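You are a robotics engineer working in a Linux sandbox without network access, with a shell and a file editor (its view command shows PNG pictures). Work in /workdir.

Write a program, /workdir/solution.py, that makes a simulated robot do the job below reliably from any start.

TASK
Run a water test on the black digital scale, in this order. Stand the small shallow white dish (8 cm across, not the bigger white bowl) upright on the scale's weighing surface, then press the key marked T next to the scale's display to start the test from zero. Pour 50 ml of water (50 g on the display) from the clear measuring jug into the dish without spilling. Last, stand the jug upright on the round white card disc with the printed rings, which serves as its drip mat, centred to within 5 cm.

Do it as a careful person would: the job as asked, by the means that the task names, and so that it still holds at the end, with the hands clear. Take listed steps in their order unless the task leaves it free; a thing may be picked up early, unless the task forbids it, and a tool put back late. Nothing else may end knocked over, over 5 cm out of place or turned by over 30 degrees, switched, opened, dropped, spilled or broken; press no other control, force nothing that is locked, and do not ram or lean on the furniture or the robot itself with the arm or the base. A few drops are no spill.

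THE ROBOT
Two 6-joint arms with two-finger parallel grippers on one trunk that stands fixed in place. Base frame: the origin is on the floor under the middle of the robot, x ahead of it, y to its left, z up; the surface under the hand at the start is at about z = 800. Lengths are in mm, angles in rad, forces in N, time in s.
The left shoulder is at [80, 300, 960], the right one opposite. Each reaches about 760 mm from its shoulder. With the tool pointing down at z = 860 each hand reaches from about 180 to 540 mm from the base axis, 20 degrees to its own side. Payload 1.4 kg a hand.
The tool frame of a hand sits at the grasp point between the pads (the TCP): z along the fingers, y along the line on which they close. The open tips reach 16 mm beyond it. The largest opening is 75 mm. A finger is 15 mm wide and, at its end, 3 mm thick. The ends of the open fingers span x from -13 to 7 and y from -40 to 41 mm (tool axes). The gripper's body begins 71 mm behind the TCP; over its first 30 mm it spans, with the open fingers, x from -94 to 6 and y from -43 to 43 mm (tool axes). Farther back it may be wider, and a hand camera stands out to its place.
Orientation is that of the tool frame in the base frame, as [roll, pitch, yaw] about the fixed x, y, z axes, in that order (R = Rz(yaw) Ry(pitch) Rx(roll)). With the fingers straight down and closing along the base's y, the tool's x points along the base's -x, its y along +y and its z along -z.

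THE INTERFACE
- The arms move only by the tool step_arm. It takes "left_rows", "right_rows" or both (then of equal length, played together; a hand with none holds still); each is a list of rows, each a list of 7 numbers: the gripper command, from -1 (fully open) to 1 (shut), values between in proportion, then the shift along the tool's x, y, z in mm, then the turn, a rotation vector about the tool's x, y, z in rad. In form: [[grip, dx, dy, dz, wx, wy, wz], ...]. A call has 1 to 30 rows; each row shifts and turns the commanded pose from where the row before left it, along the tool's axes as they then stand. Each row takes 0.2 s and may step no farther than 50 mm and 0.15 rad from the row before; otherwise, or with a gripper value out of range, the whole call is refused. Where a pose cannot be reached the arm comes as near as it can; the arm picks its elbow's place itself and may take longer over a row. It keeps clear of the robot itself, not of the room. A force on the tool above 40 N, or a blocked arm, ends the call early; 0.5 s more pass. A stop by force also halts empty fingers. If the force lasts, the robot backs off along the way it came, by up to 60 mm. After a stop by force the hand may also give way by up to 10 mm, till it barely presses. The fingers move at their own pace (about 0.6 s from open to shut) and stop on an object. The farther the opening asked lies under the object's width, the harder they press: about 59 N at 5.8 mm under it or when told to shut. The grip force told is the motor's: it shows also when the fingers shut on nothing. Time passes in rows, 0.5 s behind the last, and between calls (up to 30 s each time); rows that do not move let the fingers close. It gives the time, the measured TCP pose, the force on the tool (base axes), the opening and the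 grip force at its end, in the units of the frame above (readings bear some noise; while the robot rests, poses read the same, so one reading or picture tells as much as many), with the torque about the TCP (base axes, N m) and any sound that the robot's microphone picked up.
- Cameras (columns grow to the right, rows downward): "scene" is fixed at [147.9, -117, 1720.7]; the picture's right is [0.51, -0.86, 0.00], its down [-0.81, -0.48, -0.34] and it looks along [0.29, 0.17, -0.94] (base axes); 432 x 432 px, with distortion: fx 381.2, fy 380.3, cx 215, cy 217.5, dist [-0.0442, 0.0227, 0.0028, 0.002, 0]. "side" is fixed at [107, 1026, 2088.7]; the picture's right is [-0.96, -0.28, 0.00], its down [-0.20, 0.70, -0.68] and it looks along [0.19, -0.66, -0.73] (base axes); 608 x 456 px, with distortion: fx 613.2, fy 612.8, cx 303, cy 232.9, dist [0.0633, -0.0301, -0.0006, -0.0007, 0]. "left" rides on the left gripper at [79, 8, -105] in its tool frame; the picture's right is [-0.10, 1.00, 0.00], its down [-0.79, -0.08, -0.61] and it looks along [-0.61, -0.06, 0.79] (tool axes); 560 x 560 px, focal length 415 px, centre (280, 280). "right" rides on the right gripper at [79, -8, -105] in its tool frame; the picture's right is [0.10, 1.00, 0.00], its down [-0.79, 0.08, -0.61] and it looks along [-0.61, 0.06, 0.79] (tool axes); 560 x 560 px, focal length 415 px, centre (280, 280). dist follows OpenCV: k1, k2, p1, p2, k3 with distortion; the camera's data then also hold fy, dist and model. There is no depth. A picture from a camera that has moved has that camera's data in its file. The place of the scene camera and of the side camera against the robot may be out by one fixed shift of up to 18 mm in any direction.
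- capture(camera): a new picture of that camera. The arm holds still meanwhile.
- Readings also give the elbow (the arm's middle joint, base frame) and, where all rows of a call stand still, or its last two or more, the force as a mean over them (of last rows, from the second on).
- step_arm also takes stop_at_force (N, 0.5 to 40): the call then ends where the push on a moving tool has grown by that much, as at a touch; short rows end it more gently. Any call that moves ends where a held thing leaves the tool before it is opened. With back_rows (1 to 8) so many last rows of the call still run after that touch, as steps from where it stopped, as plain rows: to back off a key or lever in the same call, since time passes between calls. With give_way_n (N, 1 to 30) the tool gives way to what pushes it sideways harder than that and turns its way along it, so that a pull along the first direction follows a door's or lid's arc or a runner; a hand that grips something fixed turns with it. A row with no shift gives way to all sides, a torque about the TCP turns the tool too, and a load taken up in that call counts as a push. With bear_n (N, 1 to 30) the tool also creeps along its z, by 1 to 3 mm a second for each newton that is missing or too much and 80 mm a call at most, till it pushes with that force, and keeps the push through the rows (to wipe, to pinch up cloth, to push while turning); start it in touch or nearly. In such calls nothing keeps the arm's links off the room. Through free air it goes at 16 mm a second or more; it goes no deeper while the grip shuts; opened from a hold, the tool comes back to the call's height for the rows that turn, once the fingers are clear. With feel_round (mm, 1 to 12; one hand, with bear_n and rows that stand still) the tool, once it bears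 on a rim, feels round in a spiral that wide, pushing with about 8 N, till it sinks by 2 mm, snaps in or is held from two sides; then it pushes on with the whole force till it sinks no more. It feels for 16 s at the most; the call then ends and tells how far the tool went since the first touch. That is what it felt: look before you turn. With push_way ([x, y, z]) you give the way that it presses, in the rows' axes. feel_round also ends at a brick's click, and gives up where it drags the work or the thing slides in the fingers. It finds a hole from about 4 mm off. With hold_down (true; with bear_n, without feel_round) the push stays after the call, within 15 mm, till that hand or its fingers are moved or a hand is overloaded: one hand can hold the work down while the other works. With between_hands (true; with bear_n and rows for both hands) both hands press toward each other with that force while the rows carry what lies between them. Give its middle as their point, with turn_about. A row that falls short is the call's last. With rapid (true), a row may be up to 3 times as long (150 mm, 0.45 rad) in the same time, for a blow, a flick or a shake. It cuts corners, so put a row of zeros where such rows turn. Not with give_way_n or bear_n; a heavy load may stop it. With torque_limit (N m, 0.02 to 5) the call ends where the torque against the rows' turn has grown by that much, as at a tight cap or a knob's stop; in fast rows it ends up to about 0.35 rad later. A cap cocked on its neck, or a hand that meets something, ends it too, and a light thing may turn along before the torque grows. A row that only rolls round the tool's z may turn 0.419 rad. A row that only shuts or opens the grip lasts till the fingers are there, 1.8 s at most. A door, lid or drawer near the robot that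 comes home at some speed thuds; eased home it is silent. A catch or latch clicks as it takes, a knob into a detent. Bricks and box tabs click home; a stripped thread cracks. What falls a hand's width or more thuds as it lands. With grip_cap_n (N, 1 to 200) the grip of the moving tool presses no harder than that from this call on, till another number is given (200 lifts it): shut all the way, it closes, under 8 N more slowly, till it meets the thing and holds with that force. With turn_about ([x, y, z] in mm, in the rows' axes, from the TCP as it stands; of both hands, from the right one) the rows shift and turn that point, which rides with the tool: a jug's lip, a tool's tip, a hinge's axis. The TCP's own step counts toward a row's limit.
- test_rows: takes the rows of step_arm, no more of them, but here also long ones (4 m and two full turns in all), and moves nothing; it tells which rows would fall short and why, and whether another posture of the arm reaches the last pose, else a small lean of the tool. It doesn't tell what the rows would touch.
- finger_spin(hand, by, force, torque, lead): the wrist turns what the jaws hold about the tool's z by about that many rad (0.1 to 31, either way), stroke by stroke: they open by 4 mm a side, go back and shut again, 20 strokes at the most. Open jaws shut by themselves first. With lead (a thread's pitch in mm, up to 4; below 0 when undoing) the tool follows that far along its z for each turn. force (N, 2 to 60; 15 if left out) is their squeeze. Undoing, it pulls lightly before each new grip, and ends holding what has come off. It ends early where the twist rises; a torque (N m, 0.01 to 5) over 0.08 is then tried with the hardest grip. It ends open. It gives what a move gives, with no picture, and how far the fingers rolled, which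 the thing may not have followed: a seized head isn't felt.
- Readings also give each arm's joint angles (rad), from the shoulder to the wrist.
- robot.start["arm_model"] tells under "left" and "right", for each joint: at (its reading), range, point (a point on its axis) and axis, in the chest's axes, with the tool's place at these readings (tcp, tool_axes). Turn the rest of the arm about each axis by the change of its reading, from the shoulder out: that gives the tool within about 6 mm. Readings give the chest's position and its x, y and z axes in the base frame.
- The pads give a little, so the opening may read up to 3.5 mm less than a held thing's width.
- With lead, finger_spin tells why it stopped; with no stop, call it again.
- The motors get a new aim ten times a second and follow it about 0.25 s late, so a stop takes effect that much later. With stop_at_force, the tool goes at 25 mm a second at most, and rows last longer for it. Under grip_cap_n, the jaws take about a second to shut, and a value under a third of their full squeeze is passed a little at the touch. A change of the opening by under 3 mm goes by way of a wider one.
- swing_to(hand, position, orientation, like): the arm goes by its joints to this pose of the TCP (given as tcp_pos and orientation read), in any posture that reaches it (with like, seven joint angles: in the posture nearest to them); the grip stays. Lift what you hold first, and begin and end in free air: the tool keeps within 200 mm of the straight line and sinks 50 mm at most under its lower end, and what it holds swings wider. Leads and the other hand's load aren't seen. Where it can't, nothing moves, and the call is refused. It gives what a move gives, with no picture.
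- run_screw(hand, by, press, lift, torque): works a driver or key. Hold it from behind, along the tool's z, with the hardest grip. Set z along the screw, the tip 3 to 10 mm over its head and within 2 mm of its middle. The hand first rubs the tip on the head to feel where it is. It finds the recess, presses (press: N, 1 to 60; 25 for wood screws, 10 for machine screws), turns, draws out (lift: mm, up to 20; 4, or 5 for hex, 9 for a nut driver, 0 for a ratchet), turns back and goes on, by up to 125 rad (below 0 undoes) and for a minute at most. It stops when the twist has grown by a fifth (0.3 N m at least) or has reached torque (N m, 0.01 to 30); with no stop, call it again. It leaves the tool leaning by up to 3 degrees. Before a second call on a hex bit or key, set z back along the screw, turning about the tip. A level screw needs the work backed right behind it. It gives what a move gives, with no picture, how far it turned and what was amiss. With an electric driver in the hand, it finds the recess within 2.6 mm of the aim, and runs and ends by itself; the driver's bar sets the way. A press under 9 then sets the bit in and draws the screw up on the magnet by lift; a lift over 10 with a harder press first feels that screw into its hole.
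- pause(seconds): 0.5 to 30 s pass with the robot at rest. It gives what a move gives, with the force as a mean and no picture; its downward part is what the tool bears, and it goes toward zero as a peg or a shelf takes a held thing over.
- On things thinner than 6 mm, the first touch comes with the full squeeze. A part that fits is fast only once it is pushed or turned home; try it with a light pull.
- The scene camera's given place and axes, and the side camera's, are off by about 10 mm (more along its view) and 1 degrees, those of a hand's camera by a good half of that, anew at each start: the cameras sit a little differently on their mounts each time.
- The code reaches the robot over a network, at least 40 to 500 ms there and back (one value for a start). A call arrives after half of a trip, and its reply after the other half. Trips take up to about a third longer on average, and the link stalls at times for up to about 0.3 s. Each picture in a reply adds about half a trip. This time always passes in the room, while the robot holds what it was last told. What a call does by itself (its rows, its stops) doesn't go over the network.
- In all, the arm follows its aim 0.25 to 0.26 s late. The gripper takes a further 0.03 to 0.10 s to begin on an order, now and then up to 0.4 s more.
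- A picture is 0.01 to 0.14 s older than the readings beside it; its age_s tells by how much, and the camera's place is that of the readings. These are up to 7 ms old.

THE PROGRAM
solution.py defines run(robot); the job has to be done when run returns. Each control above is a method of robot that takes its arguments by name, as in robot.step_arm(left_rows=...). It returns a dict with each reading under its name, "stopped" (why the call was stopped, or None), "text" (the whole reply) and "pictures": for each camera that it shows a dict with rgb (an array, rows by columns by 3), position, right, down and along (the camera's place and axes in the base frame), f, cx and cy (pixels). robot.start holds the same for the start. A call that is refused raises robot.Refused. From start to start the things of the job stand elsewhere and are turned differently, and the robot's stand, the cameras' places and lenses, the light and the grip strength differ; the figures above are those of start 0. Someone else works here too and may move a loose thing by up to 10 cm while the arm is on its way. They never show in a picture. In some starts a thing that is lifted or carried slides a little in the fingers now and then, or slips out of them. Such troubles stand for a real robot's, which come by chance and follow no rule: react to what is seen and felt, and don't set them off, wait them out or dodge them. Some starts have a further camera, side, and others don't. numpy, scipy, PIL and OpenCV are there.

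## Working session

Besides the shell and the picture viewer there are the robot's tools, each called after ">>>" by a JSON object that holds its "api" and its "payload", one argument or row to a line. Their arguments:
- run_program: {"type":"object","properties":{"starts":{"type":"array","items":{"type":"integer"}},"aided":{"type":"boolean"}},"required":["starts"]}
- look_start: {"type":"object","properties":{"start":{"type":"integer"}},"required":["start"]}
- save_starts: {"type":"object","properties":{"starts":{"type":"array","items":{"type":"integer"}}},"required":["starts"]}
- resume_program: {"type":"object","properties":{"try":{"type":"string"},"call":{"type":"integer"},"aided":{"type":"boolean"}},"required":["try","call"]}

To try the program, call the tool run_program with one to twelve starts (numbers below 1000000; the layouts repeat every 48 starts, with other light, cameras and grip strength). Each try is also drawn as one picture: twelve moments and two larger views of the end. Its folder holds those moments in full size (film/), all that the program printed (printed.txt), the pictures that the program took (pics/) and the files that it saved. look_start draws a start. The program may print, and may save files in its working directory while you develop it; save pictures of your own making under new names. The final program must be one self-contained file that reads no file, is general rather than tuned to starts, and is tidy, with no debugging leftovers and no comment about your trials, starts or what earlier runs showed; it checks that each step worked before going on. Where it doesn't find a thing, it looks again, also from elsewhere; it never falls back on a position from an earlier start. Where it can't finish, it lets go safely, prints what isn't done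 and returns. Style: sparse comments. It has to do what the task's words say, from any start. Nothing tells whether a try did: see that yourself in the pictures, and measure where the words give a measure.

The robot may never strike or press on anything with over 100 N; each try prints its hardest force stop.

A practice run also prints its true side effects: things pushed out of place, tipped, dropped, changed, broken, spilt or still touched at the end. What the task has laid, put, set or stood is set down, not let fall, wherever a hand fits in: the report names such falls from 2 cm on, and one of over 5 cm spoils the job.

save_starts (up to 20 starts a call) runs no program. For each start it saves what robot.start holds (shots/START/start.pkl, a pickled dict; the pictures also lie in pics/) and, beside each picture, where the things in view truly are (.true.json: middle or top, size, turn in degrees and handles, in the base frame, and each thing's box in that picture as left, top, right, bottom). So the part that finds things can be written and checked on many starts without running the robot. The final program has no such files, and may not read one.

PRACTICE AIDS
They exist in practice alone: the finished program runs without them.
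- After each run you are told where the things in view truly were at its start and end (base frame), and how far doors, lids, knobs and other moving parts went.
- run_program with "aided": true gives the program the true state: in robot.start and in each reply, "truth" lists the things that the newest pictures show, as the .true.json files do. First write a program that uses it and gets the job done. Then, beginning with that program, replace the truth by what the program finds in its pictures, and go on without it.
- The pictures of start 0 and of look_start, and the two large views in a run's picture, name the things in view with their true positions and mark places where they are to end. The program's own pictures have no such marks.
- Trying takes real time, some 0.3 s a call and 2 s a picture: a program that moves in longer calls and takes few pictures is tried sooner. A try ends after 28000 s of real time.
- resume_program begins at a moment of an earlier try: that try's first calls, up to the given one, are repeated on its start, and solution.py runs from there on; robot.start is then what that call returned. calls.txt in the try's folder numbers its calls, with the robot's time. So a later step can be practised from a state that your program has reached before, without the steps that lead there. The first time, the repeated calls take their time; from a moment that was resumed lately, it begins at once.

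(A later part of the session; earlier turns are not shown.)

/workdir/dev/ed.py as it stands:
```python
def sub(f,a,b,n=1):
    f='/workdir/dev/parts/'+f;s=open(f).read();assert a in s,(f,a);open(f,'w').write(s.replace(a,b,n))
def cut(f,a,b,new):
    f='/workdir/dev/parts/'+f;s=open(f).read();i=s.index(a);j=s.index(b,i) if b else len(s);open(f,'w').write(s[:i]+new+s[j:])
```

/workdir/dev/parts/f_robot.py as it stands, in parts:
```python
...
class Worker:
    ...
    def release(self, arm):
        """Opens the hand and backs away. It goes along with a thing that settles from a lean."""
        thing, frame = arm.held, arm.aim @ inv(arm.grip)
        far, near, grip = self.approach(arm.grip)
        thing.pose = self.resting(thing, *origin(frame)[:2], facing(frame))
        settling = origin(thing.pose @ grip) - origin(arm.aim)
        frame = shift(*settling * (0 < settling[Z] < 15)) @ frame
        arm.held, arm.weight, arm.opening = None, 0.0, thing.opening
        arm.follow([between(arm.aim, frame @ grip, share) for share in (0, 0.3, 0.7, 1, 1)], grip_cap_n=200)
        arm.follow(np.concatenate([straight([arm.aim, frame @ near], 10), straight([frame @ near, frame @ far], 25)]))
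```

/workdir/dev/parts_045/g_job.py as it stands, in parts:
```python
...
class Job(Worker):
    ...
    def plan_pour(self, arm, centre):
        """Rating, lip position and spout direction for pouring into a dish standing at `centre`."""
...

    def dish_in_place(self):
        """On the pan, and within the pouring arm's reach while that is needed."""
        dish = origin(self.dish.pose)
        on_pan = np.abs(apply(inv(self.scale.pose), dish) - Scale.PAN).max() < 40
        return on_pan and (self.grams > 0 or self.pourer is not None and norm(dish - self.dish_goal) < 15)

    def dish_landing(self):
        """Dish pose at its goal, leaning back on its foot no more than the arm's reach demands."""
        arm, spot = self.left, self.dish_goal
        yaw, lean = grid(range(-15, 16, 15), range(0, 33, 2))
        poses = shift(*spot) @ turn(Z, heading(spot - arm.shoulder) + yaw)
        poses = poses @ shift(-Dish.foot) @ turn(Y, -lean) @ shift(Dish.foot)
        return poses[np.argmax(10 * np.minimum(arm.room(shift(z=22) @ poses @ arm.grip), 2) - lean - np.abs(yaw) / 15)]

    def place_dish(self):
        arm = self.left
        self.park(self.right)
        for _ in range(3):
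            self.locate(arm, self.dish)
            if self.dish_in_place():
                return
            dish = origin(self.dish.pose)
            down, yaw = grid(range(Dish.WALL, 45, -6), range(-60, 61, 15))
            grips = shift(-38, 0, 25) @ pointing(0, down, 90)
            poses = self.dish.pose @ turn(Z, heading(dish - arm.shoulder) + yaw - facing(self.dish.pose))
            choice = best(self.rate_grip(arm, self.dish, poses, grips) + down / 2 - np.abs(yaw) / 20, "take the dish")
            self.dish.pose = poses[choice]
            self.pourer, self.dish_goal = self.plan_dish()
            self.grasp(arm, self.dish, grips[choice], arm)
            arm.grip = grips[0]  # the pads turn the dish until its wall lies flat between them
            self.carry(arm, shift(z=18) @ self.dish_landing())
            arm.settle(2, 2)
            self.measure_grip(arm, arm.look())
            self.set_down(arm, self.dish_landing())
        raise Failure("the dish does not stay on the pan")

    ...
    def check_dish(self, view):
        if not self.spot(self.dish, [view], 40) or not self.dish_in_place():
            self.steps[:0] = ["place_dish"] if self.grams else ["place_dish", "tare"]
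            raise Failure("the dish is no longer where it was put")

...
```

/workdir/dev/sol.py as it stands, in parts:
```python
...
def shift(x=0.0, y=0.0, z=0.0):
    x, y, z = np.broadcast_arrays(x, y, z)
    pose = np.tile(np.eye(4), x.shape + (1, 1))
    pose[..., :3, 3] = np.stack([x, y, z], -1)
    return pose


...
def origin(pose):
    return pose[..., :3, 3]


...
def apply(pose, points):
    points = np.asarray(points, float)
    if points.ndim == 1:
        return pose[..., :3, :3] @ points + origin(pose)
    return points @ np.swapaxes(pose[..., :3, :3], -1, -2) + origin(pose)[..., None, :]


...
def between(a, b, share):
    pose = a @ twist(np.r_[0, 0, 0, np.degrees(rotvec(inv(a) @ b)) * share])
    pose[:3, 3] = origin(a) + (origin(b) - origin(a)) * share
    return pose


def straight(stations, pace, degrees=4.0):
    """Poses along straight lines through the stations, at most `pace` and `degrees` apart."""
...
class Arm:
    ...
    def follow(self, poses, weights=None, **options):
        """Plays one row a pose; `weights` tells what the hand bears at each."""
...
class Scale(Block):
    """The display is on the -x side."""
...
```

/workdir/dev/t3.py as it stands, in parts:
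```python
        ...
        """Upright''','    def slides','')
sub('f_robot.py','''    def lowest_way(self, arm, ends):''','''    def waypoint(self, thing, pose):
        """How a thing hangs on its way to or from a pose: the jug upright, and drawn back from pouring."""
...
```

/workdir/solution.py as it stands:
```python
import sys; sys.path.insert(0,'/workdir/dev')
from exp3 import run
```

View /workdir/dev/m.png

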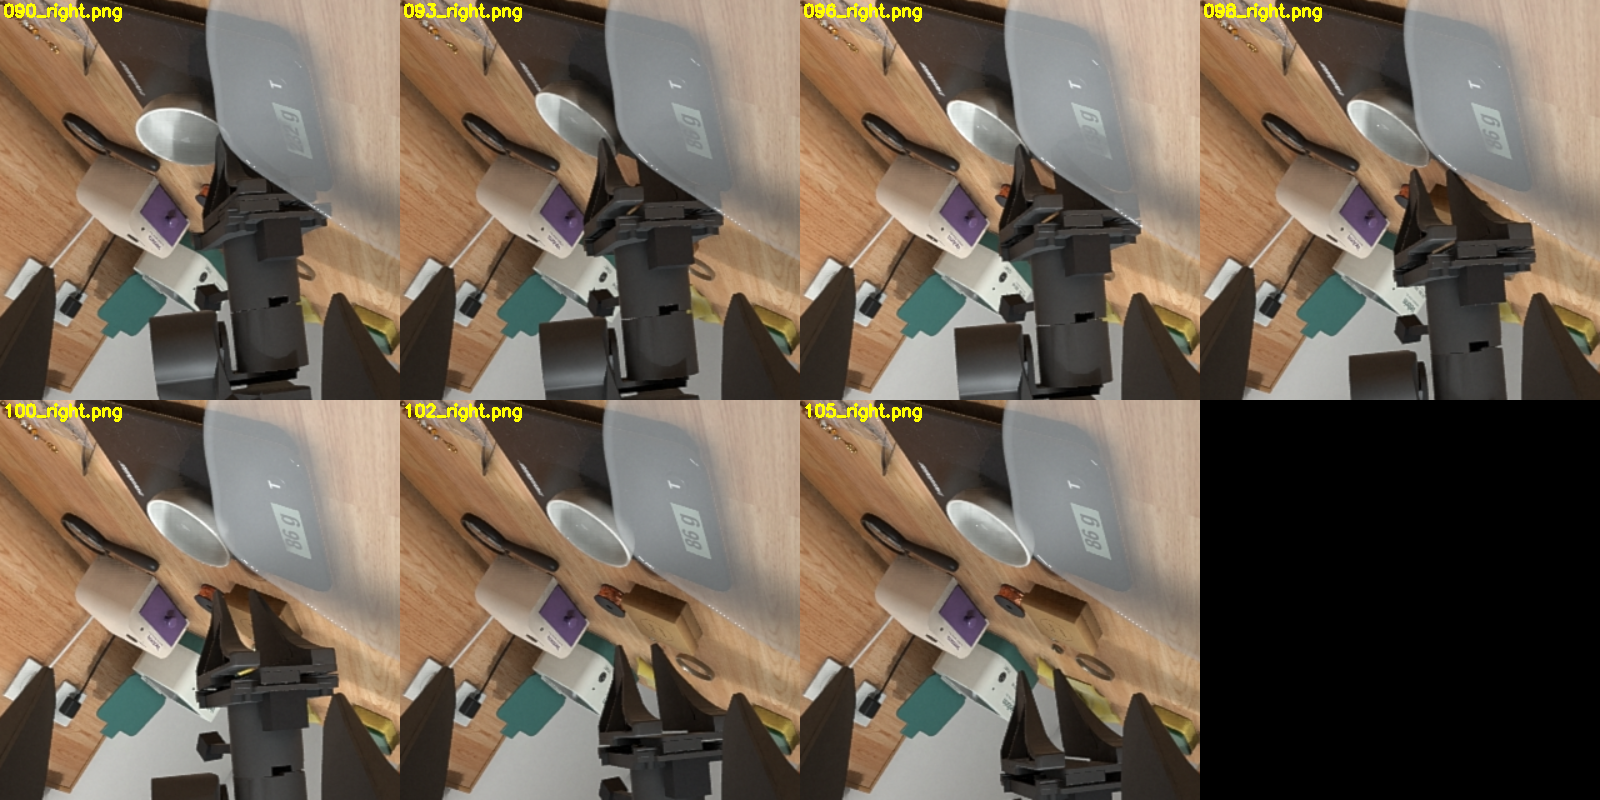

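```bash
cd /workdir/dev; python - <<'E'
from ed import *
sub('f_robot.py','''        arm.follow(np.concatenate([straight([arm.aim, frame @ near], 10), straight([frame @ near, frame @ far], 25)]))
''','''        clear = shift(z=20 * (grip[Z, Z] < -0.5)) @ frame @ between(grip, near, 0.25)
        arm.follow([*straight([arm.aim, clear, frame @ near], 10), *straight([frame @ near, frame @ far], 25)])
''')
sub('f_robot.py','''"""Opens the hand and backs away. It goes along with a thing that settles from a lean."""''','''"""Opens the hand, going along with a thing that settles from a lean; lifts it off a rim and backs away."""''')
cut('g_job.py','    def dish_in_place(self):','    def dish_landing','''    def dish_in_place(self, tolerance):
        """Near the pan's middle, and within the pouring arm's reach while that is needed."""
        dish = origin(self.dish.pose)
        if not self.pourer or norm(dish - apply(self.scale.pose, Scale.PAN)) > tolerance:
            return False
        here, there = (self.plan_pour(self.pourer, place)[0] for place in (dish, self.dish_goal))
        return self.grams > 0 or norm(dish - self.dish_goal) < 15 or here > there - 1

''')
sub('g_job.py','''            if self.dish_in_place():
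                return
''','''            if self.dish_in_place(35):
                self.dish_goal = origin(self.dish.pose)
                return
''')
sub('g_job.py','not self.dish_in_place():','not self.dish_in_place(44):')
E
sh build.sh; cat mock.py | head -70; cp stub.py ../solution.py
```

```text
"ideal robot + perfect vision: checks planning on all layouts"
import sys,time,traceback,numpy as np,sol,sv
from sol import *
from common import truth,load
np.set_printoptions(suppress=True,precision=1,linewidth=170)
class Mock:
    class Refused(Exception): pass
    def __init__(s,n,moves={}):
        s.start=load(n);s.r=dict(s.start);s.T=truth(n);s.job=None;s.t=0;s.worst={};s.calls=0;s.pics=0;s.tag=''
        s.P={k:sv.truepose(s.T,k) for k in('dish','disc','scale','jug')}
        for k,d in moves.items(): s.P[k]=shift(*d)@s.P[k]
        s.cmd={};c=s.T['kitchen scale pan']['top'];s.T['gift box lid']=dict(centre=[c[0]-13,c[1]+215,824],yaw=-86,size=[82,82,15],foot_top_z=[816,831]);s.T.pop('gift box',0)
        for h in SIDE:
            P=shift(*s.r[h+'_tcp_pos']);P[:3,:3]=Rotation.from_euler('xyz',s.r[h+'_orientation']).as_matrix();s.cmd[h]=P
        s.grams=0;s.shifts=0;s.rec=[]
    def note(s,k,v):
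        if v<s.worst.get(k,(1e9,))[0]: s.worst[k]=(round(float(v)),s.tag)
    def step_arm(s,left_rows=None,right_rows=None,**kw):
        h='left' if left_rows else 'right';arm=s.job.arms[h];ps=[];s.calls+=1
        for r in left_rows or right_rows:
            assert norm(r[1:4])<=50 and norm(r[4:])<=.15
            s.cmd[h]=s.cmd[h]@twist(np.r_[r[1:4],np.degrees(r[4:])]);s.t+=.2
            k=int(np.argmin([norm(c-s.cmd[h]) for c,p in s.rec]));ps.append(s.rec[k][1])
        s.t+=.9;ps=np.array(ps);s.note('room',arm.room(ps).min());s.note('aim',arm.room(arm.aim))
        if arm.held: s.note('lag',-norm(origin(s.cmd[h])-origin(ps[-1])))
        if arm.held is s.job.jug and len(ps)>1: s.note('v',-norm(np.diff(origin(ps),axis=0),axis=1).max());s.note('z',-apply(ps@inv(arm.grip),s.job.jug.hull())[...,2].min(1).max()+800)
        c,rad=arm.spheres(ps);s.note('table',(c[...,2]-800-rad).min())
        s.note('arms',s.job.apart(arm,arm.skeleton(ps)).min())
        for n,t in s.T.items():
            if n in('spray bottle','bead bowl','gift box lid','steel bench block'):
                l=apply(inv(shift(*t['centre'][:2],800)@turn(Z,t['yaw'])),c)
                o=norm(l[...,:2],axis=-1)-60 if n=='bead bowl' else prism(*np.moveaxis(np.abs(l[...,:2])-np.array(t['size'][:2])/2,-1,0))
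                s.note('clutter',(prism(o,c[...,2]-t['foot_top_z'][1])-rad).min())
                if arm.held:
                    hp=apply(ps@inv(arm.grip),arm.held.hull());l=apply(inv(shift(*t['centre'][:2],800)@turn(Z,t['yaw'])),hp)
                    o=norm(l[...,:2],axis=-1)-60 if n=='bead bowl' else prism(*np.moveaxis(np.abs(l[...,:2])-np.array(t['size'][:2])/2,-1,0))
                    s.note('heldclut',prism(o,hp[...,2]-t['foot_top_z'][1]).min())
        for t in s.job.things:
            if t.pose is None: continue
            if arm.held is t:
                s.P[t.name]=arm.aim@inv(arm.grip)
                for u in s.job.things:
                    if u is not t and u.name!='disc' and t.name=='jug': s.note('jug',u.distance(apply(ps@inv(arm.grip),t.hull())).min())
            elif s.tag not in('grasp','release','tare') and t.name!='disc': s.note('things',(t.distance(c)-rad).min())
        P=ps[-1];s.r=dict(s.r);s.r.update({h+'_tcp_pos':P[:3,3],h+'_orientation':Rotation.from_matrix(P[:3,:3]).as_euler('xyz'),h+'_finger_gap':max(arm.opening,10 if arm.held else 0),'stopped':None,'clock':s.t,'text':'click'})
        if s.tag=='dose': s.grams+=10
        return s.r
    def capture(s,camera):
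        s.pics+=1;return {'pictures':{camera:s.start['pictures'][camera]}}
sol.FLEX*=0;sol.FRICTION*=0;sol.BACKLASH*=0
_c=Arm.command
def command(a,p,w):
    c=_c(a,p,w);M.rec=M.rec[-150:]+[(c,p)];return c
Arm.command=command
M=None
def tagged(name):
    f=getattr(Job,name)
    def g(self,*a,**k):
        old=M.tag;M.tag=name;M.shifts+=name=='shift_jug'
        try: return f(self,*a,**k)
        finally: M.tag=old
    setattr(Job,name,g)
for n in('prepare','travel','travel_to_best','grasp','release','tare','pour','carry','set_down','dose','shift_jug'): tagged(n)
def standing(t):
    if t.name is None: c=M.T['kitchen scale pan']['top'];return shift(c[0]-13,c[1]+215,800)@turn(Z,4)
    P=M.P[t.name];return shift(*P[:2,3],818 if t.name=='dish' and P[2,3]>812 else 800)@turn(Z,heading(P[:3,0]))
Thing.search=lambda t,*a:(standing(t),.9)
Thing.refine=lambda t,v,p,*a:(p,.9)
Thing.fit=lambda t,v,p,*a:(p,.9)
Scale.read=lambda *a:min(M.grams,50)
```

>>> {"api": "run_program", "payload": {
  "starts": [191,81,109,111],
  "aided": true
}}

```text
start 191: the program ran to its end; ended at 376 s after 242 calls; force stops 0; side effects: none; picture: runs/049_start191/film.png
truly, at the start (base frame, mm): dip dish middle [539.0, 182.0, 815.0], turned 133.0 degrees; kitchen scale pan top [708.0, -10.0, 818.0], turned -90.0 degrees; kitchen scale tare button middle [604.0, -65.0, 819.0], slid to -0.0 (shut 0.0, open 2.0); measuring jug middle [425.0, -244.0, 872.0], turned -158.0 degrees; braiding disc middle [725.0, -261.0, 801.0], turned 34.0 degrees; spray bottle middle [455.0, 475.0, 935.0], turned -180.0 degrees; spray bottle trigger middle [492.0, 475.0, 1025.0], turned to -0.0 degrees (shut 0.0, open 20.0); sponge middle [565.0, 475.0, 816.0]; gift box lid middle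 [695.0, 205.0, 824.0], turned -86.0 degrees; silver bangle middle [695.0, 380.0, 804.0], turned -90.0 degrees; gift box middle [695.0, 205.0, 815.0], turned -86.0 degrees; resin pendant middle [763.0, 323.0, 803.0], turned -30.0 degrees; steel bench block middle [695.0, -620.0, 810.0], turned -85.0 degrees; silver ring middle [765.0, 380.0, 803.0], turned -90.0 degrees; chasing hammer middle [423.0, -847.0, 812.0], turned 88.0 degrees; copper wire reel middle [790.0, 235.0, 810.0], turned -90.0 degrees
truly, at the end (base frame, mm): dip dish middle [702.0, -7.0, 833.0], turned 118.0 degrees; kitchen scale pan top [708.0, -10.0, 818.0], turned -90.0 degrees; kitchen scale tare button middle [604.0, -65.0, 819.0], slid to -0.0 (shut 0.0, open 2.0); measuring jug middle [718.0, -265.0, 874.0], turned -115.0 degrees; braiding disc middle [725.0, -261.0, 801.0], turned 34.0 degrees; spray bottle trigger middle [492.0, 475.0, 1025.0], turned to -0.0 degrees (shut 0.0, open 20.0); spray bottle middle [455.0, 475.0, 935.0], turned -180.0 degrees
truly, parts that move: kitchen scale tare button slides from 0 (shut) to 2 (open) mm: -0 at the start, -0 to 0.3 on the way, -0 at the end; spray bottle trigger turns from 0 (shut) to 20 (open) degrees: -0 at the start, -0 to -0 on the way, -0 at the end; tweezer leg turns from 0 (shut) to 8 (open) degrees: -0 at the start, -0 to -0 on the way, -0 at the end; head pin bag zip turns from 0 (shut) to 80 (open) degrees: -0 at the start, -0 to -0 on the way, -0 at the end; amber bracelet first link turns from 0 (shut) to 100 (open) degrees: -0 at the start, -0 to -0 on the way, -0 at the end; amber bracelet second link turns from 0 (shut) to 100 (open) degrees: -0 at the start, -0 to -0 on the way, -0 at the end; dark bracelet last link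 turns from 0 (shut) to 100 (open) degrees: -0 at the start, -0 to -0 on the way, -0 at the end; green bag zip turns from 0 (shut) to 80 (open) degrees: -0 at the start, -0 to -0 on the way, -0 at the end
the display shows 50 g
done

start 81: the program ran to its end; ended at 337 s after 185 calls; force stops 0; side effects: none; picture: runs/049_start81/film.png
truly, at the start (base frame, mm): dip dish middle [490.0, 344.0, 815.0], turned -10.0 degrees; kitchen scale pan top [608.0, 140.0, 818.0], turned -90.0 degrees; kitchen scale tare button middle [504.0, 85.0, 819.0], slid to -0.0 (shut 0.0, open 2.0); measuring jug middle [381.0, -92.0, 872.0], turned -62.0 degrees; braiding disc middle [530.0, -214.0, 801.0], turned -3.0 degrees; spray bottle middle [355.0, 625.0, 935.0], turned -180.0 degrees; steel bench block middle [595.0, -470.0, 810.0], turned -85.0 degrees; sponge middle [465.0, 625.0, 816.0]; copper blank middle [665.0, -475.0, 801.0], turned -90.0 degrees; rubber stamp middle [590.0, -580.0, 839.0], turned -10.0 degrees; order card middle [435.0, -635.0, 800.0], turned -87.0 degrees; leather tag middle [712.0, -424.0, 801.0], turned -96.0 degrees; chasing hammer middle [323.0, -697.0, 812.0], turned 88.0 degrees; bead bowl middle [745.0, -310.0, 826.0], turned -90.0 degrees; silver bangle middle [595.0, 530.0, 804.0], turned -90.0 degrees; leather tag middle [750.0, -420.0, 801.0], turned -82.0 degrees
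truly, at the end (base frame, mm): dip dish middle [595.0, 129.0, 833.0], turned -34.0 degrees; kitchen scale pan top [608.0, 140.0, 818.0], turned -90.0 degrees; kitchen scale tare button middle [504.0, 85.0, 819.0], slid to -0.0 (shut 0.0, open 2.0); measuring jug middle [524.0, -221.0, 874.0], turned -108.0 degrees; braiding disc middle [530.0, -214.0, 801.0], turned -3.0 degrees; spray bottle middle [355.0, 625.0, 935.0], turned -180.0 degrees
truly, parts that move: kitchen scale tare button slides from 0 (shut) to 2 (open) mm: -0 at the start, -0 to 2 on the way, -0 at the end; tweezer leg turns from 0 (shut) to 8 (open) degrees: -0 at the start, -0 to -0 on the way, -0 at the end; green bag zip turns from 0 (shut) to 80 (open) degrees: -0 at the start, -0 to -0 on the way, -0 at the end; eye pin bag zip turns from 0 (shut) to 80 (open) degrees: -0 at the start, -0 to -0 on the way, -0 at the end; head pin bag zip turns from 0 (shut) to 80 (open) degrees: -0 at the start, -0 to -0 on the way, -0 at the end; amber bracelet first link turns from 0 (shut) to 100 (open) degrees: -0 at the start, -0 to -0 on the way, -0 at the end; dark bracelet last link turns from 0 (shut) to 100 (open) degrees: -0 at the start, -0 to -0 on the way, -0 at the end
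the display shows 49 g
done

start 109: the program ran to its end; ended at 494 s after 326 calls; force stops 0; side effects: none; picture: runs/049_start109/film.png
truly, at the start (base frame, mm): dip dish middle [464.0, 293.0, 815.0], turned 136.0 degrees; kitchen scale pan top [708.0, 90.0, 818.0], turned -90.0 degrees; kitchen scale tare button middle [604.0, 35.0, 819.0], slid to -0.0 (shut 0.0, open 2.0); measuring jug middle [579.0, -193.0, 872.0], turned 82.0 degrees; braiding disc middle [705.0, -295.0, 801.0], turned -120.0 degrees; spray bottle middle [455.0, 575.0, 935.0], turned -180.0 degrees; sponge middle [565.0, 575.0, 816.0]; steel bench block middle [695.0, -520.0, 810.0], turned -85.0 degrees; chasing hammer middle [423.0, -747.0, 812.0], turned 88.0 degrees; order card middle [535.0, -685.0, 800.0], turned -87.0 degrees; copper blank middle [765.0, -525.0, 801.0], turned -90.0 degrees; rubber stamp middle [690.0, -630.0, 839.0], turned -10.0 degrees; silver bangle middle [695.0, 480.0, 804.0], turned -90.0 degrees
truly, at the end (base frame, mm): dip dish middle [706.0, 89.0, 833.0], turned 125.0 degrees; kitchen scale pan top [708.0, 90.0, 818.0], turned -90.0 degrees; kitchen scale tare button middle [604.0, 35.0, 819.0], slid to -0.0 (shut 0.0, open 2.0); measuring jug middle [704.0, -308.0, 874.0], turned -67.0 degrees; braiding disc middle [705.0, -295.0, 801.0], turned -120.0 degrees; spray bottle middle [455.0, 575.0, 935.0], turned -180.0 degrees
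truly, parts that move: kitchen scale tare button slides from 0 (shut) to 2 (open) mm: -0 at the start, -0 to 1.7 on the way, -0 at the end; tweezer leg turns from 0 (shut) to 8 (open) degrees: -0 at the start, -0 to -0 on the way, -0 at the end; head pin bag zip turns from 0 (shut) to 80 (open) degrees: -0 at the start, -0 to -0 on the way, -0 at the end; amber bracelet first link turns from 0 (shut) to 100 (open) degrees: -0 at the start, -0 to -0 on the way, -0 at the end; amber bracelet second link turns from 0 (shut) to 100 (open) degrees: -0 at the start, -0 to -0 on the way, -0 at the end; eye pin bag zip turns from 0 (shut) to 80 (open) degrees: -0 at the start, -0 to -0 on the way, -0 at the end; dark bracelet last link turns from 0 (shut) to 100 (open) degrees: -0 at the start, -0 to -0 on the way, -0 at the end; earring hook turns from 0 (shut) to 80 (open) degrees: 0 at the start, 0 to 0 on the way, 0 at the end
the display shows 50 g
done

start 111: the program ran to its end; ended at 395 s after 220 calls; force stops 0; side effects: none; picture: runs/049_start111/film.png
truly, at the start (base frame, mm): dip dish middle [445.0, 392.0, 815.0], turned -148.0 degrees; kitchen scale pan top [658.0, 140.0, 818.0], turned -90.0 degrees; kitchen scale tare button middle [554.0, 85.0, 819.0], slid to -0.0 (shut 0.0, open 2.0); measuring jug middle [421.0, -184.0, 872.0], turned 52.0 degrees; braiding disc middle [649.0, -150.0, 801.0], turned 151.0 degrees; spray bottle middle [405.0, 625.0, 935.0], turned -180.0 degrees; steel bench block middle [645.0, -470.0, 810.0], turned -85.0 degrees; copper blank middle [715.0, -475.0, 801.0], turned -90.0 degrees; leather tag middle [762.0, -424.0, 801.0], turned -96.0 degrees; bead bowl middle [795.0, -310.0, 826.0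], turned -90.0 degrees; rubber stamp middle [640.0, -580.0, 839.0], turned -10.0 degrees; sponge middle [515.0, 625.0, 816.0]; leather tag middle [800.0, -420.0, 801.0], turned -82.0 degrees; order card middle [485.0, -635.0, 800.0], turned -87.0 degrees; chasing hammer middle [373.0, -697.0, 812.0], turned 88.0 degrees; eye pin bag middle [818.0, -108.0, 801.0], turned -90.0 degrees
truly, at the end (base frame, mm): dip dish middle [635.0, 124.0, 833.0], turned 164.0 degrees; kitchen scale pan top [658.0, 140.0, 818.0], turned -90.0 degrees; kitchen scale tare button middle [554.0, 85.0, 819.0], slid to -0.0 (shut 0.0, open 2.0); measuring jug middle [644.0, -155.0, 874.0], turned -104.0 degrees; braiding disc middle [649.0, -150.0, 801.0], turned 151.0 degrees; spray bottle middle [405.0, 625.0, 935.0], turned -180.0 degrees
truly, parts that move: kitchen scale tare button slides from 0 (shut) to 2 (open) mm: -0 at the start, -0 to 1.4 on the way, -0 at the end; tweezer leg turns from 0 (shut) to 8 (open) degrees: -0 at the start, -0 to -0 on the way, -0 at the end; head pin bag zip turns from 0 (shut) to 80 (open) degrees: -0 at the start, -0 to -0 on the way, -0 at the end; amber bracelet first link turns from 0 (shut) to 100 (open) degrees: -0 at the start, -0 to -0 on the way, -0 at the end; amber bracelet second link turns from 0 (shut) to 100 (open) degrees: -0 at the start, -0 to -0 on the way, -0 at the end; dark bracelet last link turns from 0 (shut) to 100 (open) degrees: -0 at the start, -0 to -0 on the way, -0 at the end; eye pin bag zip turns from 0 (shut) to 80 (open) degrees: -0 at the start, -0 to -0 on the way, -0 at the end; green bag zip turns from 0 (shut) to 80 (open) degrees: -0 at the start, -0 to -0 on the way, -0 at the end
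the display shows 50 g
done
```

```bash
cd /workdir/dev; python brief.py 049; cp sol.py good_049.py; cat ../solution.py | head -3; grep -h "released" ../runs/049_*/log.txt | cut -c1-90
```

```text
== 049_start109
   494.2 #326 END lag [(48, -18, 226), (49, -18, 231)] m [(48, -18, 226), (49, -18, 231)] rss 491
   min sscale:0.76 sdish:0.69 sdisc:0.70 sjug:0.42 sNone:0.64 fdish:0.74 fjug:0.31 | err seardi:3#76 gras:5#283 carr:14#67 meas:3#70 rele:11#124 searsc:3#93 searju:2#318 | onset ('2', '52.0') [('50', '49.4')]
== 049_start111
   394.5 #220 END lag [(51, -19, 202), (52, -27, 197)] m [(51, -19, 202), (50, -18, 198)] rss 489
   min sscale:0.82 sdish:0.69 sdisc:0.81 sjug:0.32 sNone:0.38 fdish:0.62 fjug:0.45 | err seardi:3#76 gras:3#64 carr:9#122 meas:3#70 rele:8#124 searsc:3#91 searju:4#212 | onset ('5', '53.4') [('50', '49.9')]
== 049_start191
   375.8 #242 END lag [(53, -13, 219), (53, -13, 220)] m [(53, -13, 219), (53, -13, 220)] rss 456
   min sscale:0.80 sdish:0.69 sdisc:0.82 sjug:0.43 sNone:0.50 fdish:0.60 fjug:0.43 | err seardi:5#76 gras:6#137 carr:9#71 meas:9#70 rele:14#73 searsc:5#112 searju:4#234 | onset ('7', '53.6') [('50', '48.7')]
== 049_start81
   337.0 #185 END lag [(47, -39, 162), (47, -38, 163)] m [(35, -23, 131), (34, -22, 121)] rss 483
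   min sscale:0.82 sdish:0.71 sdisc:0.82 sjug:0.42 sNone:0.30 fdish:0.68 fjug:0.38 | err seardi:3#181 gras:3#65 carr:7#169 meas:3#69 rele:3#171 searsc:4#181 searju:2#177 | onset ('7', '53.1') [('49', '49.1')]
import sys; sys.path.insert(0,'/workdir/dev')
from wrap import run
 152.5 #73      released err [-1.4 -0.3  0. ] tilt 0/0
 228.6 #124          released err [  1.5 -10.5   0.5] tilt 0/0 yaw -3
 328.2 #235        released err [0.8 3.7 0.5] tilt 0/0 yaw 0
 373.2 #260          released err [2.6 8.9 0.5] tilt 0/0 yaw 4
 425.9 #287          released err [-3.1  3.2  0.5] tilt 0/0 yaw 3
 470.5 #312      released err [ 0.4  4.1 -1.5] tilt 0/0 yaw -2
 162.5 #73      released err [ 1.7 -3.6  0. ] tilt 0/0
 252.7 #124          released err [-4.5 -6.7  0.5] tilt 0/0 yaw -4
 364.4 #206      released err [-1.6 -5.  -1.5] tilt 0/0 yaw -2
 147.6 #73      released err [-11.1  -9.1   0. ] tilt 0/0
 249.6 #141          released err [ 1.  -4.7  0.5] tilt 0/0 yaw -3
 346.4 #228      released err [-2.8 -4.6 -1.5] tilt 0/0 yaw -2
 162.7 #72      released err [-1.6 -1.6  0. ] tilt 0/0
 306.4 #171      released err [-0.3 -2.4 -1.5] tilt 0/0 yaw -2
```

>>> {"api": "run_program", "payload": {
  "starts": [206,212,261,312],
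  "aided": true
}}

```text
start 206: the program ran to its end; ended at 459 s after 239 calls; force stops 0; side effects: none; picture: runs/050_start206/film.png
truly, at the start (base frame, mm): dip dish middle [437.0, 245.0, 815.0], turned -122.0 degrees; kitchen scale pan top [658.0, 40.0, 818.0], turned -90.0 degrees; kitchen scale tare button middle [554.0, -15.0, 819.0], slid to -0.0 (shut 0.0, open 2.0); measuring jug middle [483.0, -187.0, 872.0], turned 102.0 degrees; braiding disc middle [675.0, -121.0, 801.0], turned 14.0 degrees; spray bottle middle [405.0, 525.0, 935.0], turned -180.0 degrees; gift box lid middle [645.0, 255.0, 824.0], turned -86.0 degrees; gift box middle [645.0, 255.0, 815.0], turned -86.0 degrees; sponge middle [515.0, 525.0, 816.0]; spray bottle trigger middle [442.0, 525.0, 1025.0], turned to -0.0 degrees (shut 0.0, open 20.0); silver bangle middle [645.0, 430.0, 804.0], turned -90.0 degrees; resin pendant middle [713.0, 373.0, 803.0], turned -30.0 degrees; copper wire reel middle [740.0, 285.0, 810.0], turned -90.0 degrees; silver ring middle [715.0, 430.0, 803.0], turned -90.0 degrees; kitchen scale middle [640.0, 40.0, 809.0], turned -90.0 degrees
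truly, at the end (base frame, mm): dip dish middle [655.0, 35.0, 833.0], turned -154.0 degrees; kitchen scale pan top [658.0, 40.0, 818.0], turned -90.0 degrees; kitchen scale tare button middle [554.0, -15.0, 819.0], slid to -0.0 (shut 0.0, open 2.0); measuring jug middle [671.0, -129.0, 874.0], turned -113.0 degrees; braiding disc middle [675.0, -121.0, 801.0], turned 14.0 degrees; spray bottle trigger middle [442.0, 525.0, 1025.0], turned to -0.0 degrees (shut 0.0, open 20.0); spray bottle middle [405.0, 525.0, 935.0], turned -180.0 degrees
truly, parts that move: kitchen scale tare button slides from 0 (shut) to 2 (open) mm: -0 at the start, -0 to 1.8 on the way, -0 at the end; spray bottle trigger turns from 0 (shut) to 20 (open) degrees: -0 at the start, -0 to -0 on the way, -0 at the end; tweezer leg turns from 0 (shut) to 8 (open) degrees: -0 at the start, -0 to -0 on the way, -0 at the end; head pin bag zip turns from 0 (shut) to 80 (open) degrees: -0 at the start, -0 to -0 on the way, -0 at the end; amber bracelet first link turns from 0 (shut) to 100 (open) degrees: -0 at the start, -0 to -0 on the way, -0 at the end; amber bracelet second link turns from 0 (shut) to 100 (open) degrees: -0 at the start, -0 to -0 on the way, -0 at the end; dark bracelet last link turns from 0 (shut) to 100 (open) degrees: -0 at the start, -0 to -0 on the way, -0 at the end; earring hook turns from 0 (shut) to 80 (open) degrees: 0 at the start, 0 to 0 on the way, 0 at the end
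the display shows 50 g
done

start 212: the program ran to its end; ended at 367 s after 271 calls; force stops 0; side effects: none; picture: runs/050_start212/film.png
truly, at the start (base frame, mm): dip dish middle [505.0, 267.0, 815.0], turned 140.0 degrees; kitchen scale pan top [658.0, 40.0, 818.0], turned -90.0 degrees; kitchen scale tare button middle [554.0, -15.0, 819.0], slid to -0.0 (shut 0.0, open 2.0); measuring jug middle [433.0, -334.0, 872.0], turned 80.0 degrees; braiding disc middle [662.0, -238.0, 801.0], turned 83.0 degrees; spray bottle middle [405.0, 525.0, 935.0], turned -180.0 degrees; gift box lid middle [645.0, 255.0, 824.0], turned -86.0 degrees; gift box middle [645.0, 255.0, 815.0], turned -86.0 degrees; sponge middle [515.0, 525.0, 816.0]; spray bottle trigger middle [442.0, 525.0, 1025.0], turned to -0.0 degrees (shut 0.0, open 20.0); silver bangle middle [645.0, 430.0, 804.0], turned -90.0 degrees; steel bench block middle [645.0, -570.0, 810.0], turned -85.0 degrees; eye pin middle [789.0, -194.0, 801.0], turned -90.0 degrees; eye pin middle [791.0, -198.0, 801.0], turned -88.0 degrees; eye pin middle [794.0, -209.0, 801.0], turned -90.0 degrees; eye pin middle [793.0, -204.0, 801.0], turned -87.0 degrees
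truly, at the end (base frame, mm): dip dish middle [654.0, 43.0, 833.0], turned 118.0 degrees; kitchen scale pan top [658.0, 40.0, 818.0], turned -90.0 degrees; kitchen scale tare button middle [554.0, -15.0, 819.0], slid to -0.0 (shut 0.0, open 2.0); measuring jug middle [656.0, -243.0, 874.0], turned -113.0 degrees; braiding disc middle [662.0, -238.0, 801.0], turned 83.0 degrees; spray bottle trigger middle [442.0, 525.0, 1025.0], turned to -0.0 degrees (shut 0.0, open 20.0); spray bottle middle [405.0, 525.0, 935.0], turned -180.0 degrees
truly, parts that move: kitchen scale tare button slides from 0 (shut) to 2 (open) mm: -0 at the start, -0 to 2 on the way, -0 at the end; spray bottle trigger turns from 0 (shut) to 20 (open) degrees: -0 at the start, -0 to -0 on the way, -0 at the end; eye pin bag zip turns from 0 (shut) to 80 (open) degrees: -0 at the start, -0 to -0 on the way, -0 at the end; tweezer leg turns from 0 (shut) to 8 (open) degrees: -0 at the start, -0 to -0 on the way, -0 at the end; amber bracelet first link turns from 0 (shut) to 100 (open) degrees: -0 at the start, -0 to -0 on the way, -0 at the end; amber bracelet second link turns from 0 (shut) to 100 (open) degrees: -0 at the start, -0 to -0 on the way, -0 at the end; head pin bag zip turns from 0 (shut) to 80 (open) degrees: -0 at the start, -0 to -0 on the way, -0 at the end; dark bracelet last link turns from 0 (shut) to 100 (open) degrees: -0 at the start, -0 to -0 on the way, -0 at the end
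the display shows 50 g
done

start 261: the program ran to its end; ended at 326 s after 233 calls; force stops 0; side effects: none; picture: runs/050_start261/film.png
truly, at the start (base frame, mm): dip dish middle [388.0, 196.0, 815.0], turned -170.0 degrees; kitchen scale pan top [658.0, 40.0, 818.0], turned -90.0 degrees; kitchen scale tare button middle [554.0, -15.0, 819.0], slid to -0.0 (shut 0.0, open 2.0); measuring jug middle [501.0, -298.0, 872.0], turned -21.0 degrees; braiding disc middle [692.0, -218.0, 801.0], turned 158.0 degrees; spray bottle middle [405.0, 525.0, 935.0], turned -180.0 degrees; gift box lid middle [645.0, 255.0, 824.0], turned -86.0 degrees; sponge middle [515.0, 525.0, 816.0]; gift box middle [645.0, 255.0, 815.0], turned -86.0 degrees; spray bottle trigger middle [442.0, 525.0, 1025.0], turned to -0.0 degrees (shut 0.0, open 20.0); silver bangle middle [645.0, 430.0, 804.0], turned -90.0 degrees; resin pendant middle [713.0, 373.0, 803.0], turned -30.0 degrees; copper wire reel middle [740.0, 285.0, 810.0], turned -90.0 degrees; silver ring middle [715.0, 430.0, 803.0], turned -90.0 degrees; kitchen scale middle [640.0, 40.0, 809.0], turned -90.0 degrees; steel bench block middle [645.0, -570.0, 810.0], turned -85.0 degrees
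truly, at the end (base frame, mm): dip dish middle [655.0, 42.0, 833.0], turned -179.0 degrees; kitchen scale pan top [658.0, 40.0, 818.0], turned -90.0 degrees; kitchen scale tare button middle [554.0, -15.0, 819.0], slid to -0.0 (shut 0.0, open 2.0); measuring jug middle [685.0, -222.0, 874.0], turned -112.0 degrees; braiding disc middle [692.0, -218.0, 801.0], turned 158.0 degrees; spray bottle trigger middle [442.0, 525.0, 1025.0], turned to -0.0 degrees (shut 0.0, open 20.0); spray bottle middle [405.0, 525.0, 935.0], turned -180.0 degrees
truly, parts that move: kitchen scale tare button slides from 0 (shut) to 2 (open) mm: -0 at the start, -0 to 0.9 on the way, -0 at the end; spray bottle trigger turns from 0 (shut) to 20 (open) degrees: -0 at the start, -0 to -0 on the way, -0 at the end; tweezer leg turns from 0 (shut) to 8 (open) degrees: -0 at the start, -0 to -0 on the way, -0 at the end; amber bracelet first link turns from 0 (shut) to 100 (open) degrees: -0 at the start, -0 to -0 on the way, -0 at the end; amber bracelet second link turns from 0 (shut) to 100 (open) degrees: -0 at the start, -0 to -0 on the way, -0 at the end; eye pin bag zip turns from 0 (shut) to 80 (open) degrees: -0 at the start, -0 to -0 on the way, -0 at the end; green bag zip turns from 0 (shut) to 80 (open) degrees: -0 at the start, -0 to -0 on the way, -0 at the end; dark bracelet last link turns from 0 (shut) to 100 (open) degrees: -0 at the start, -0 to -0 on the way, -0 at the end
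the display shows 50 g
done

start 312: the program ran to its end; ended at 340 s after 260 calls; force stops 0; side effects: none; picture: runs/050_start312/film.png
truly, at the start (base frame, mm): dip dish middle [479.0, 224.0, 815.0], turned -114.0 degrees; kitchen scale pan top [658.0, 40.0, 818.0], turned -90.0 degrees; kitchen scale tare button middle [554.0, -15.0, 819.0], slid to -0.0 (shut 0.0, open 2.0); measuring jug middle [374.0, -165.0, 872.0], turned 147.0 degrees; braiding disc middle [700.0, -144.0, 801.0], turned 48.0 degrees; spray bottle middle [405.0, 525.0, 935.0], turned -180.0 degrees; gift box lid middle [645.0, 255.0, 824.0], turned -86.0 degrees; gift box middle [645.0, 255.0, 815.0], turned -86.0 degrees; sponge middle [515.0, 525.0, 816.0]; silver bangle middle [645.0, 430.0, 804.0], turned -90.0 degrees; resin pendant middle [713.0, 373.0, 803.0], turned -30.0 degrees; copper wire reel middle [740.0, 285.0, 810.0], turned -90.0 degrees; kitchen scale middle [640.0, 40.0, 809.0], turned -90.0 degrees; steel bench block middle [645.0, -570.0, 810.0], turned -85.0 degrees; bead bowl middle [795.0, -410.0, 826.0], turned -90.0 degrees; copper blank middle [715.0, -575.0, 801.0], turned -90.0 degrees
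truly, at the end (base frame, mm): dip dish middle [653.0, 38.0, 833.0], turned -128.0 degrees; kitchen scale pan top [658.0, 40.0, 818.0], turned -90.0 degrees; kitchen scale tare button middle [554.0, -15.0, 819.0], slid to -0.0 (shut 0.0, open 2.0); measuring jug middle [695.0, -148.0, 874.0], turned -113.0 degrees; braiding disc middle [700.0, -144.0, 801.0], turned 48.0 degrees; spray bottle middle [405.0, 525.0, 935.0], turned -180.0 degrees
truly, parts that move: kitchen scale tare button slides from 0 (shut) to 2 (open) mm: -0 at the start, -0 to 1 on the way, -0 at the end; tweezer leg turns from 0 (shut) to 8 (open) degrees: -0 at the start, -0 to -0 on the way, -0 at the end; amber bracelet second link turns from 0 (shut) to 100 (open) degrees: -0 at the start, -0 to -0 on the way, -0 at the end; eye pin bag zip turns from 0 (shut) to 80 (open) degrees: -0 at the start, -0 to -0 on the way, -0 at the end; dark bracelet last link turns from 0 (shut) to 100 (open) degrees: -0 at the start, -0 to -0 on the way, -0 at the end; green bag zip turns from 0 (shut) to 80 (open) degrees: -0 at the start, -0 to -0 on the way, -0 at the end; head pin bag zip turns from 0 (shut) to 80 (open) degrees: -0 at the start, -0 to -0 on the way, -0 at the end
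the dish is not where it was
the display shows 49 g
done
```

```bash
cd /workdir/dev; python brief.py 050 | cut -c1-230
```

```text
== 050_start206
   458.6 #239 END lag [(43, -36, 216), (46, -20, 221)] m [(33, -24, 192), (46, -20, 221)] rss 484
   min sscale:0.77 sdish:0.72 sdisc:0.77 sjug:0.48 sNone:0.51 fdish:0.52 fjug:0.39 | err seardi:3#175 gras:8#144 carr:9#146 meas:3#70 rele:10#148 searsc:3#173 searju:2#231 | onset ('7', '52.2') [('50', '47.1')]
== 050_start212
   367.4 #271 END lag [(46, -22, 249), (49, -18, 253)] m [(46, -22, 249), (49, -18, 253)] rss 495
   min sscale:0.78 sdish:0.68 sdisc:0.81 sjug:0.45 sNone:0.37 fdish:0.70 fjug:0.40 | err seardi:3#77 gras:6#141 carr:9#143 meas:4#175 rele:12#145 searsc:3#89 searju:3#263 | onset ('7', '53.3') [('50', '49.4')]
== 050_start261
   326.0 #233 END lag [(46, -54, 211), (48, -54, 210)] m [(36, -26, 164), (35, -22, 156)] rss 488
   min sscale:0.78 sdish:0.70 sdisc:0.78 sjug:0.44 sNone:0.56 fdish:0.73 fjug:0.46 | err gras:6#120 carr:20#68 meas:9#72 rele:8#123 seardi:4#149 searsc:4#92 searju:4#225 | onset ('5', '53.0') [('50', '48.1')]
== 050_start312
   112.3 #59 FAIL the dish is not where it was
   340.1 #260 END lag [(49, -20, 238), (49, -19, 237)] m [(49, -19, 237), (48, -19, 242)] rss 496
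   min sscale:0.80 sdish:0.69 sdisc:0.81 sjug:0.41 sNone:0.49 fdish:0.70 fjug:0.42 | err seardi:3#88 gras:4#124 carr:7#244 meas:4#82 rele:8#246 searsc:4#99 searju:2#252 | onset ('3', '53.4') [('49', '49.0')]
```

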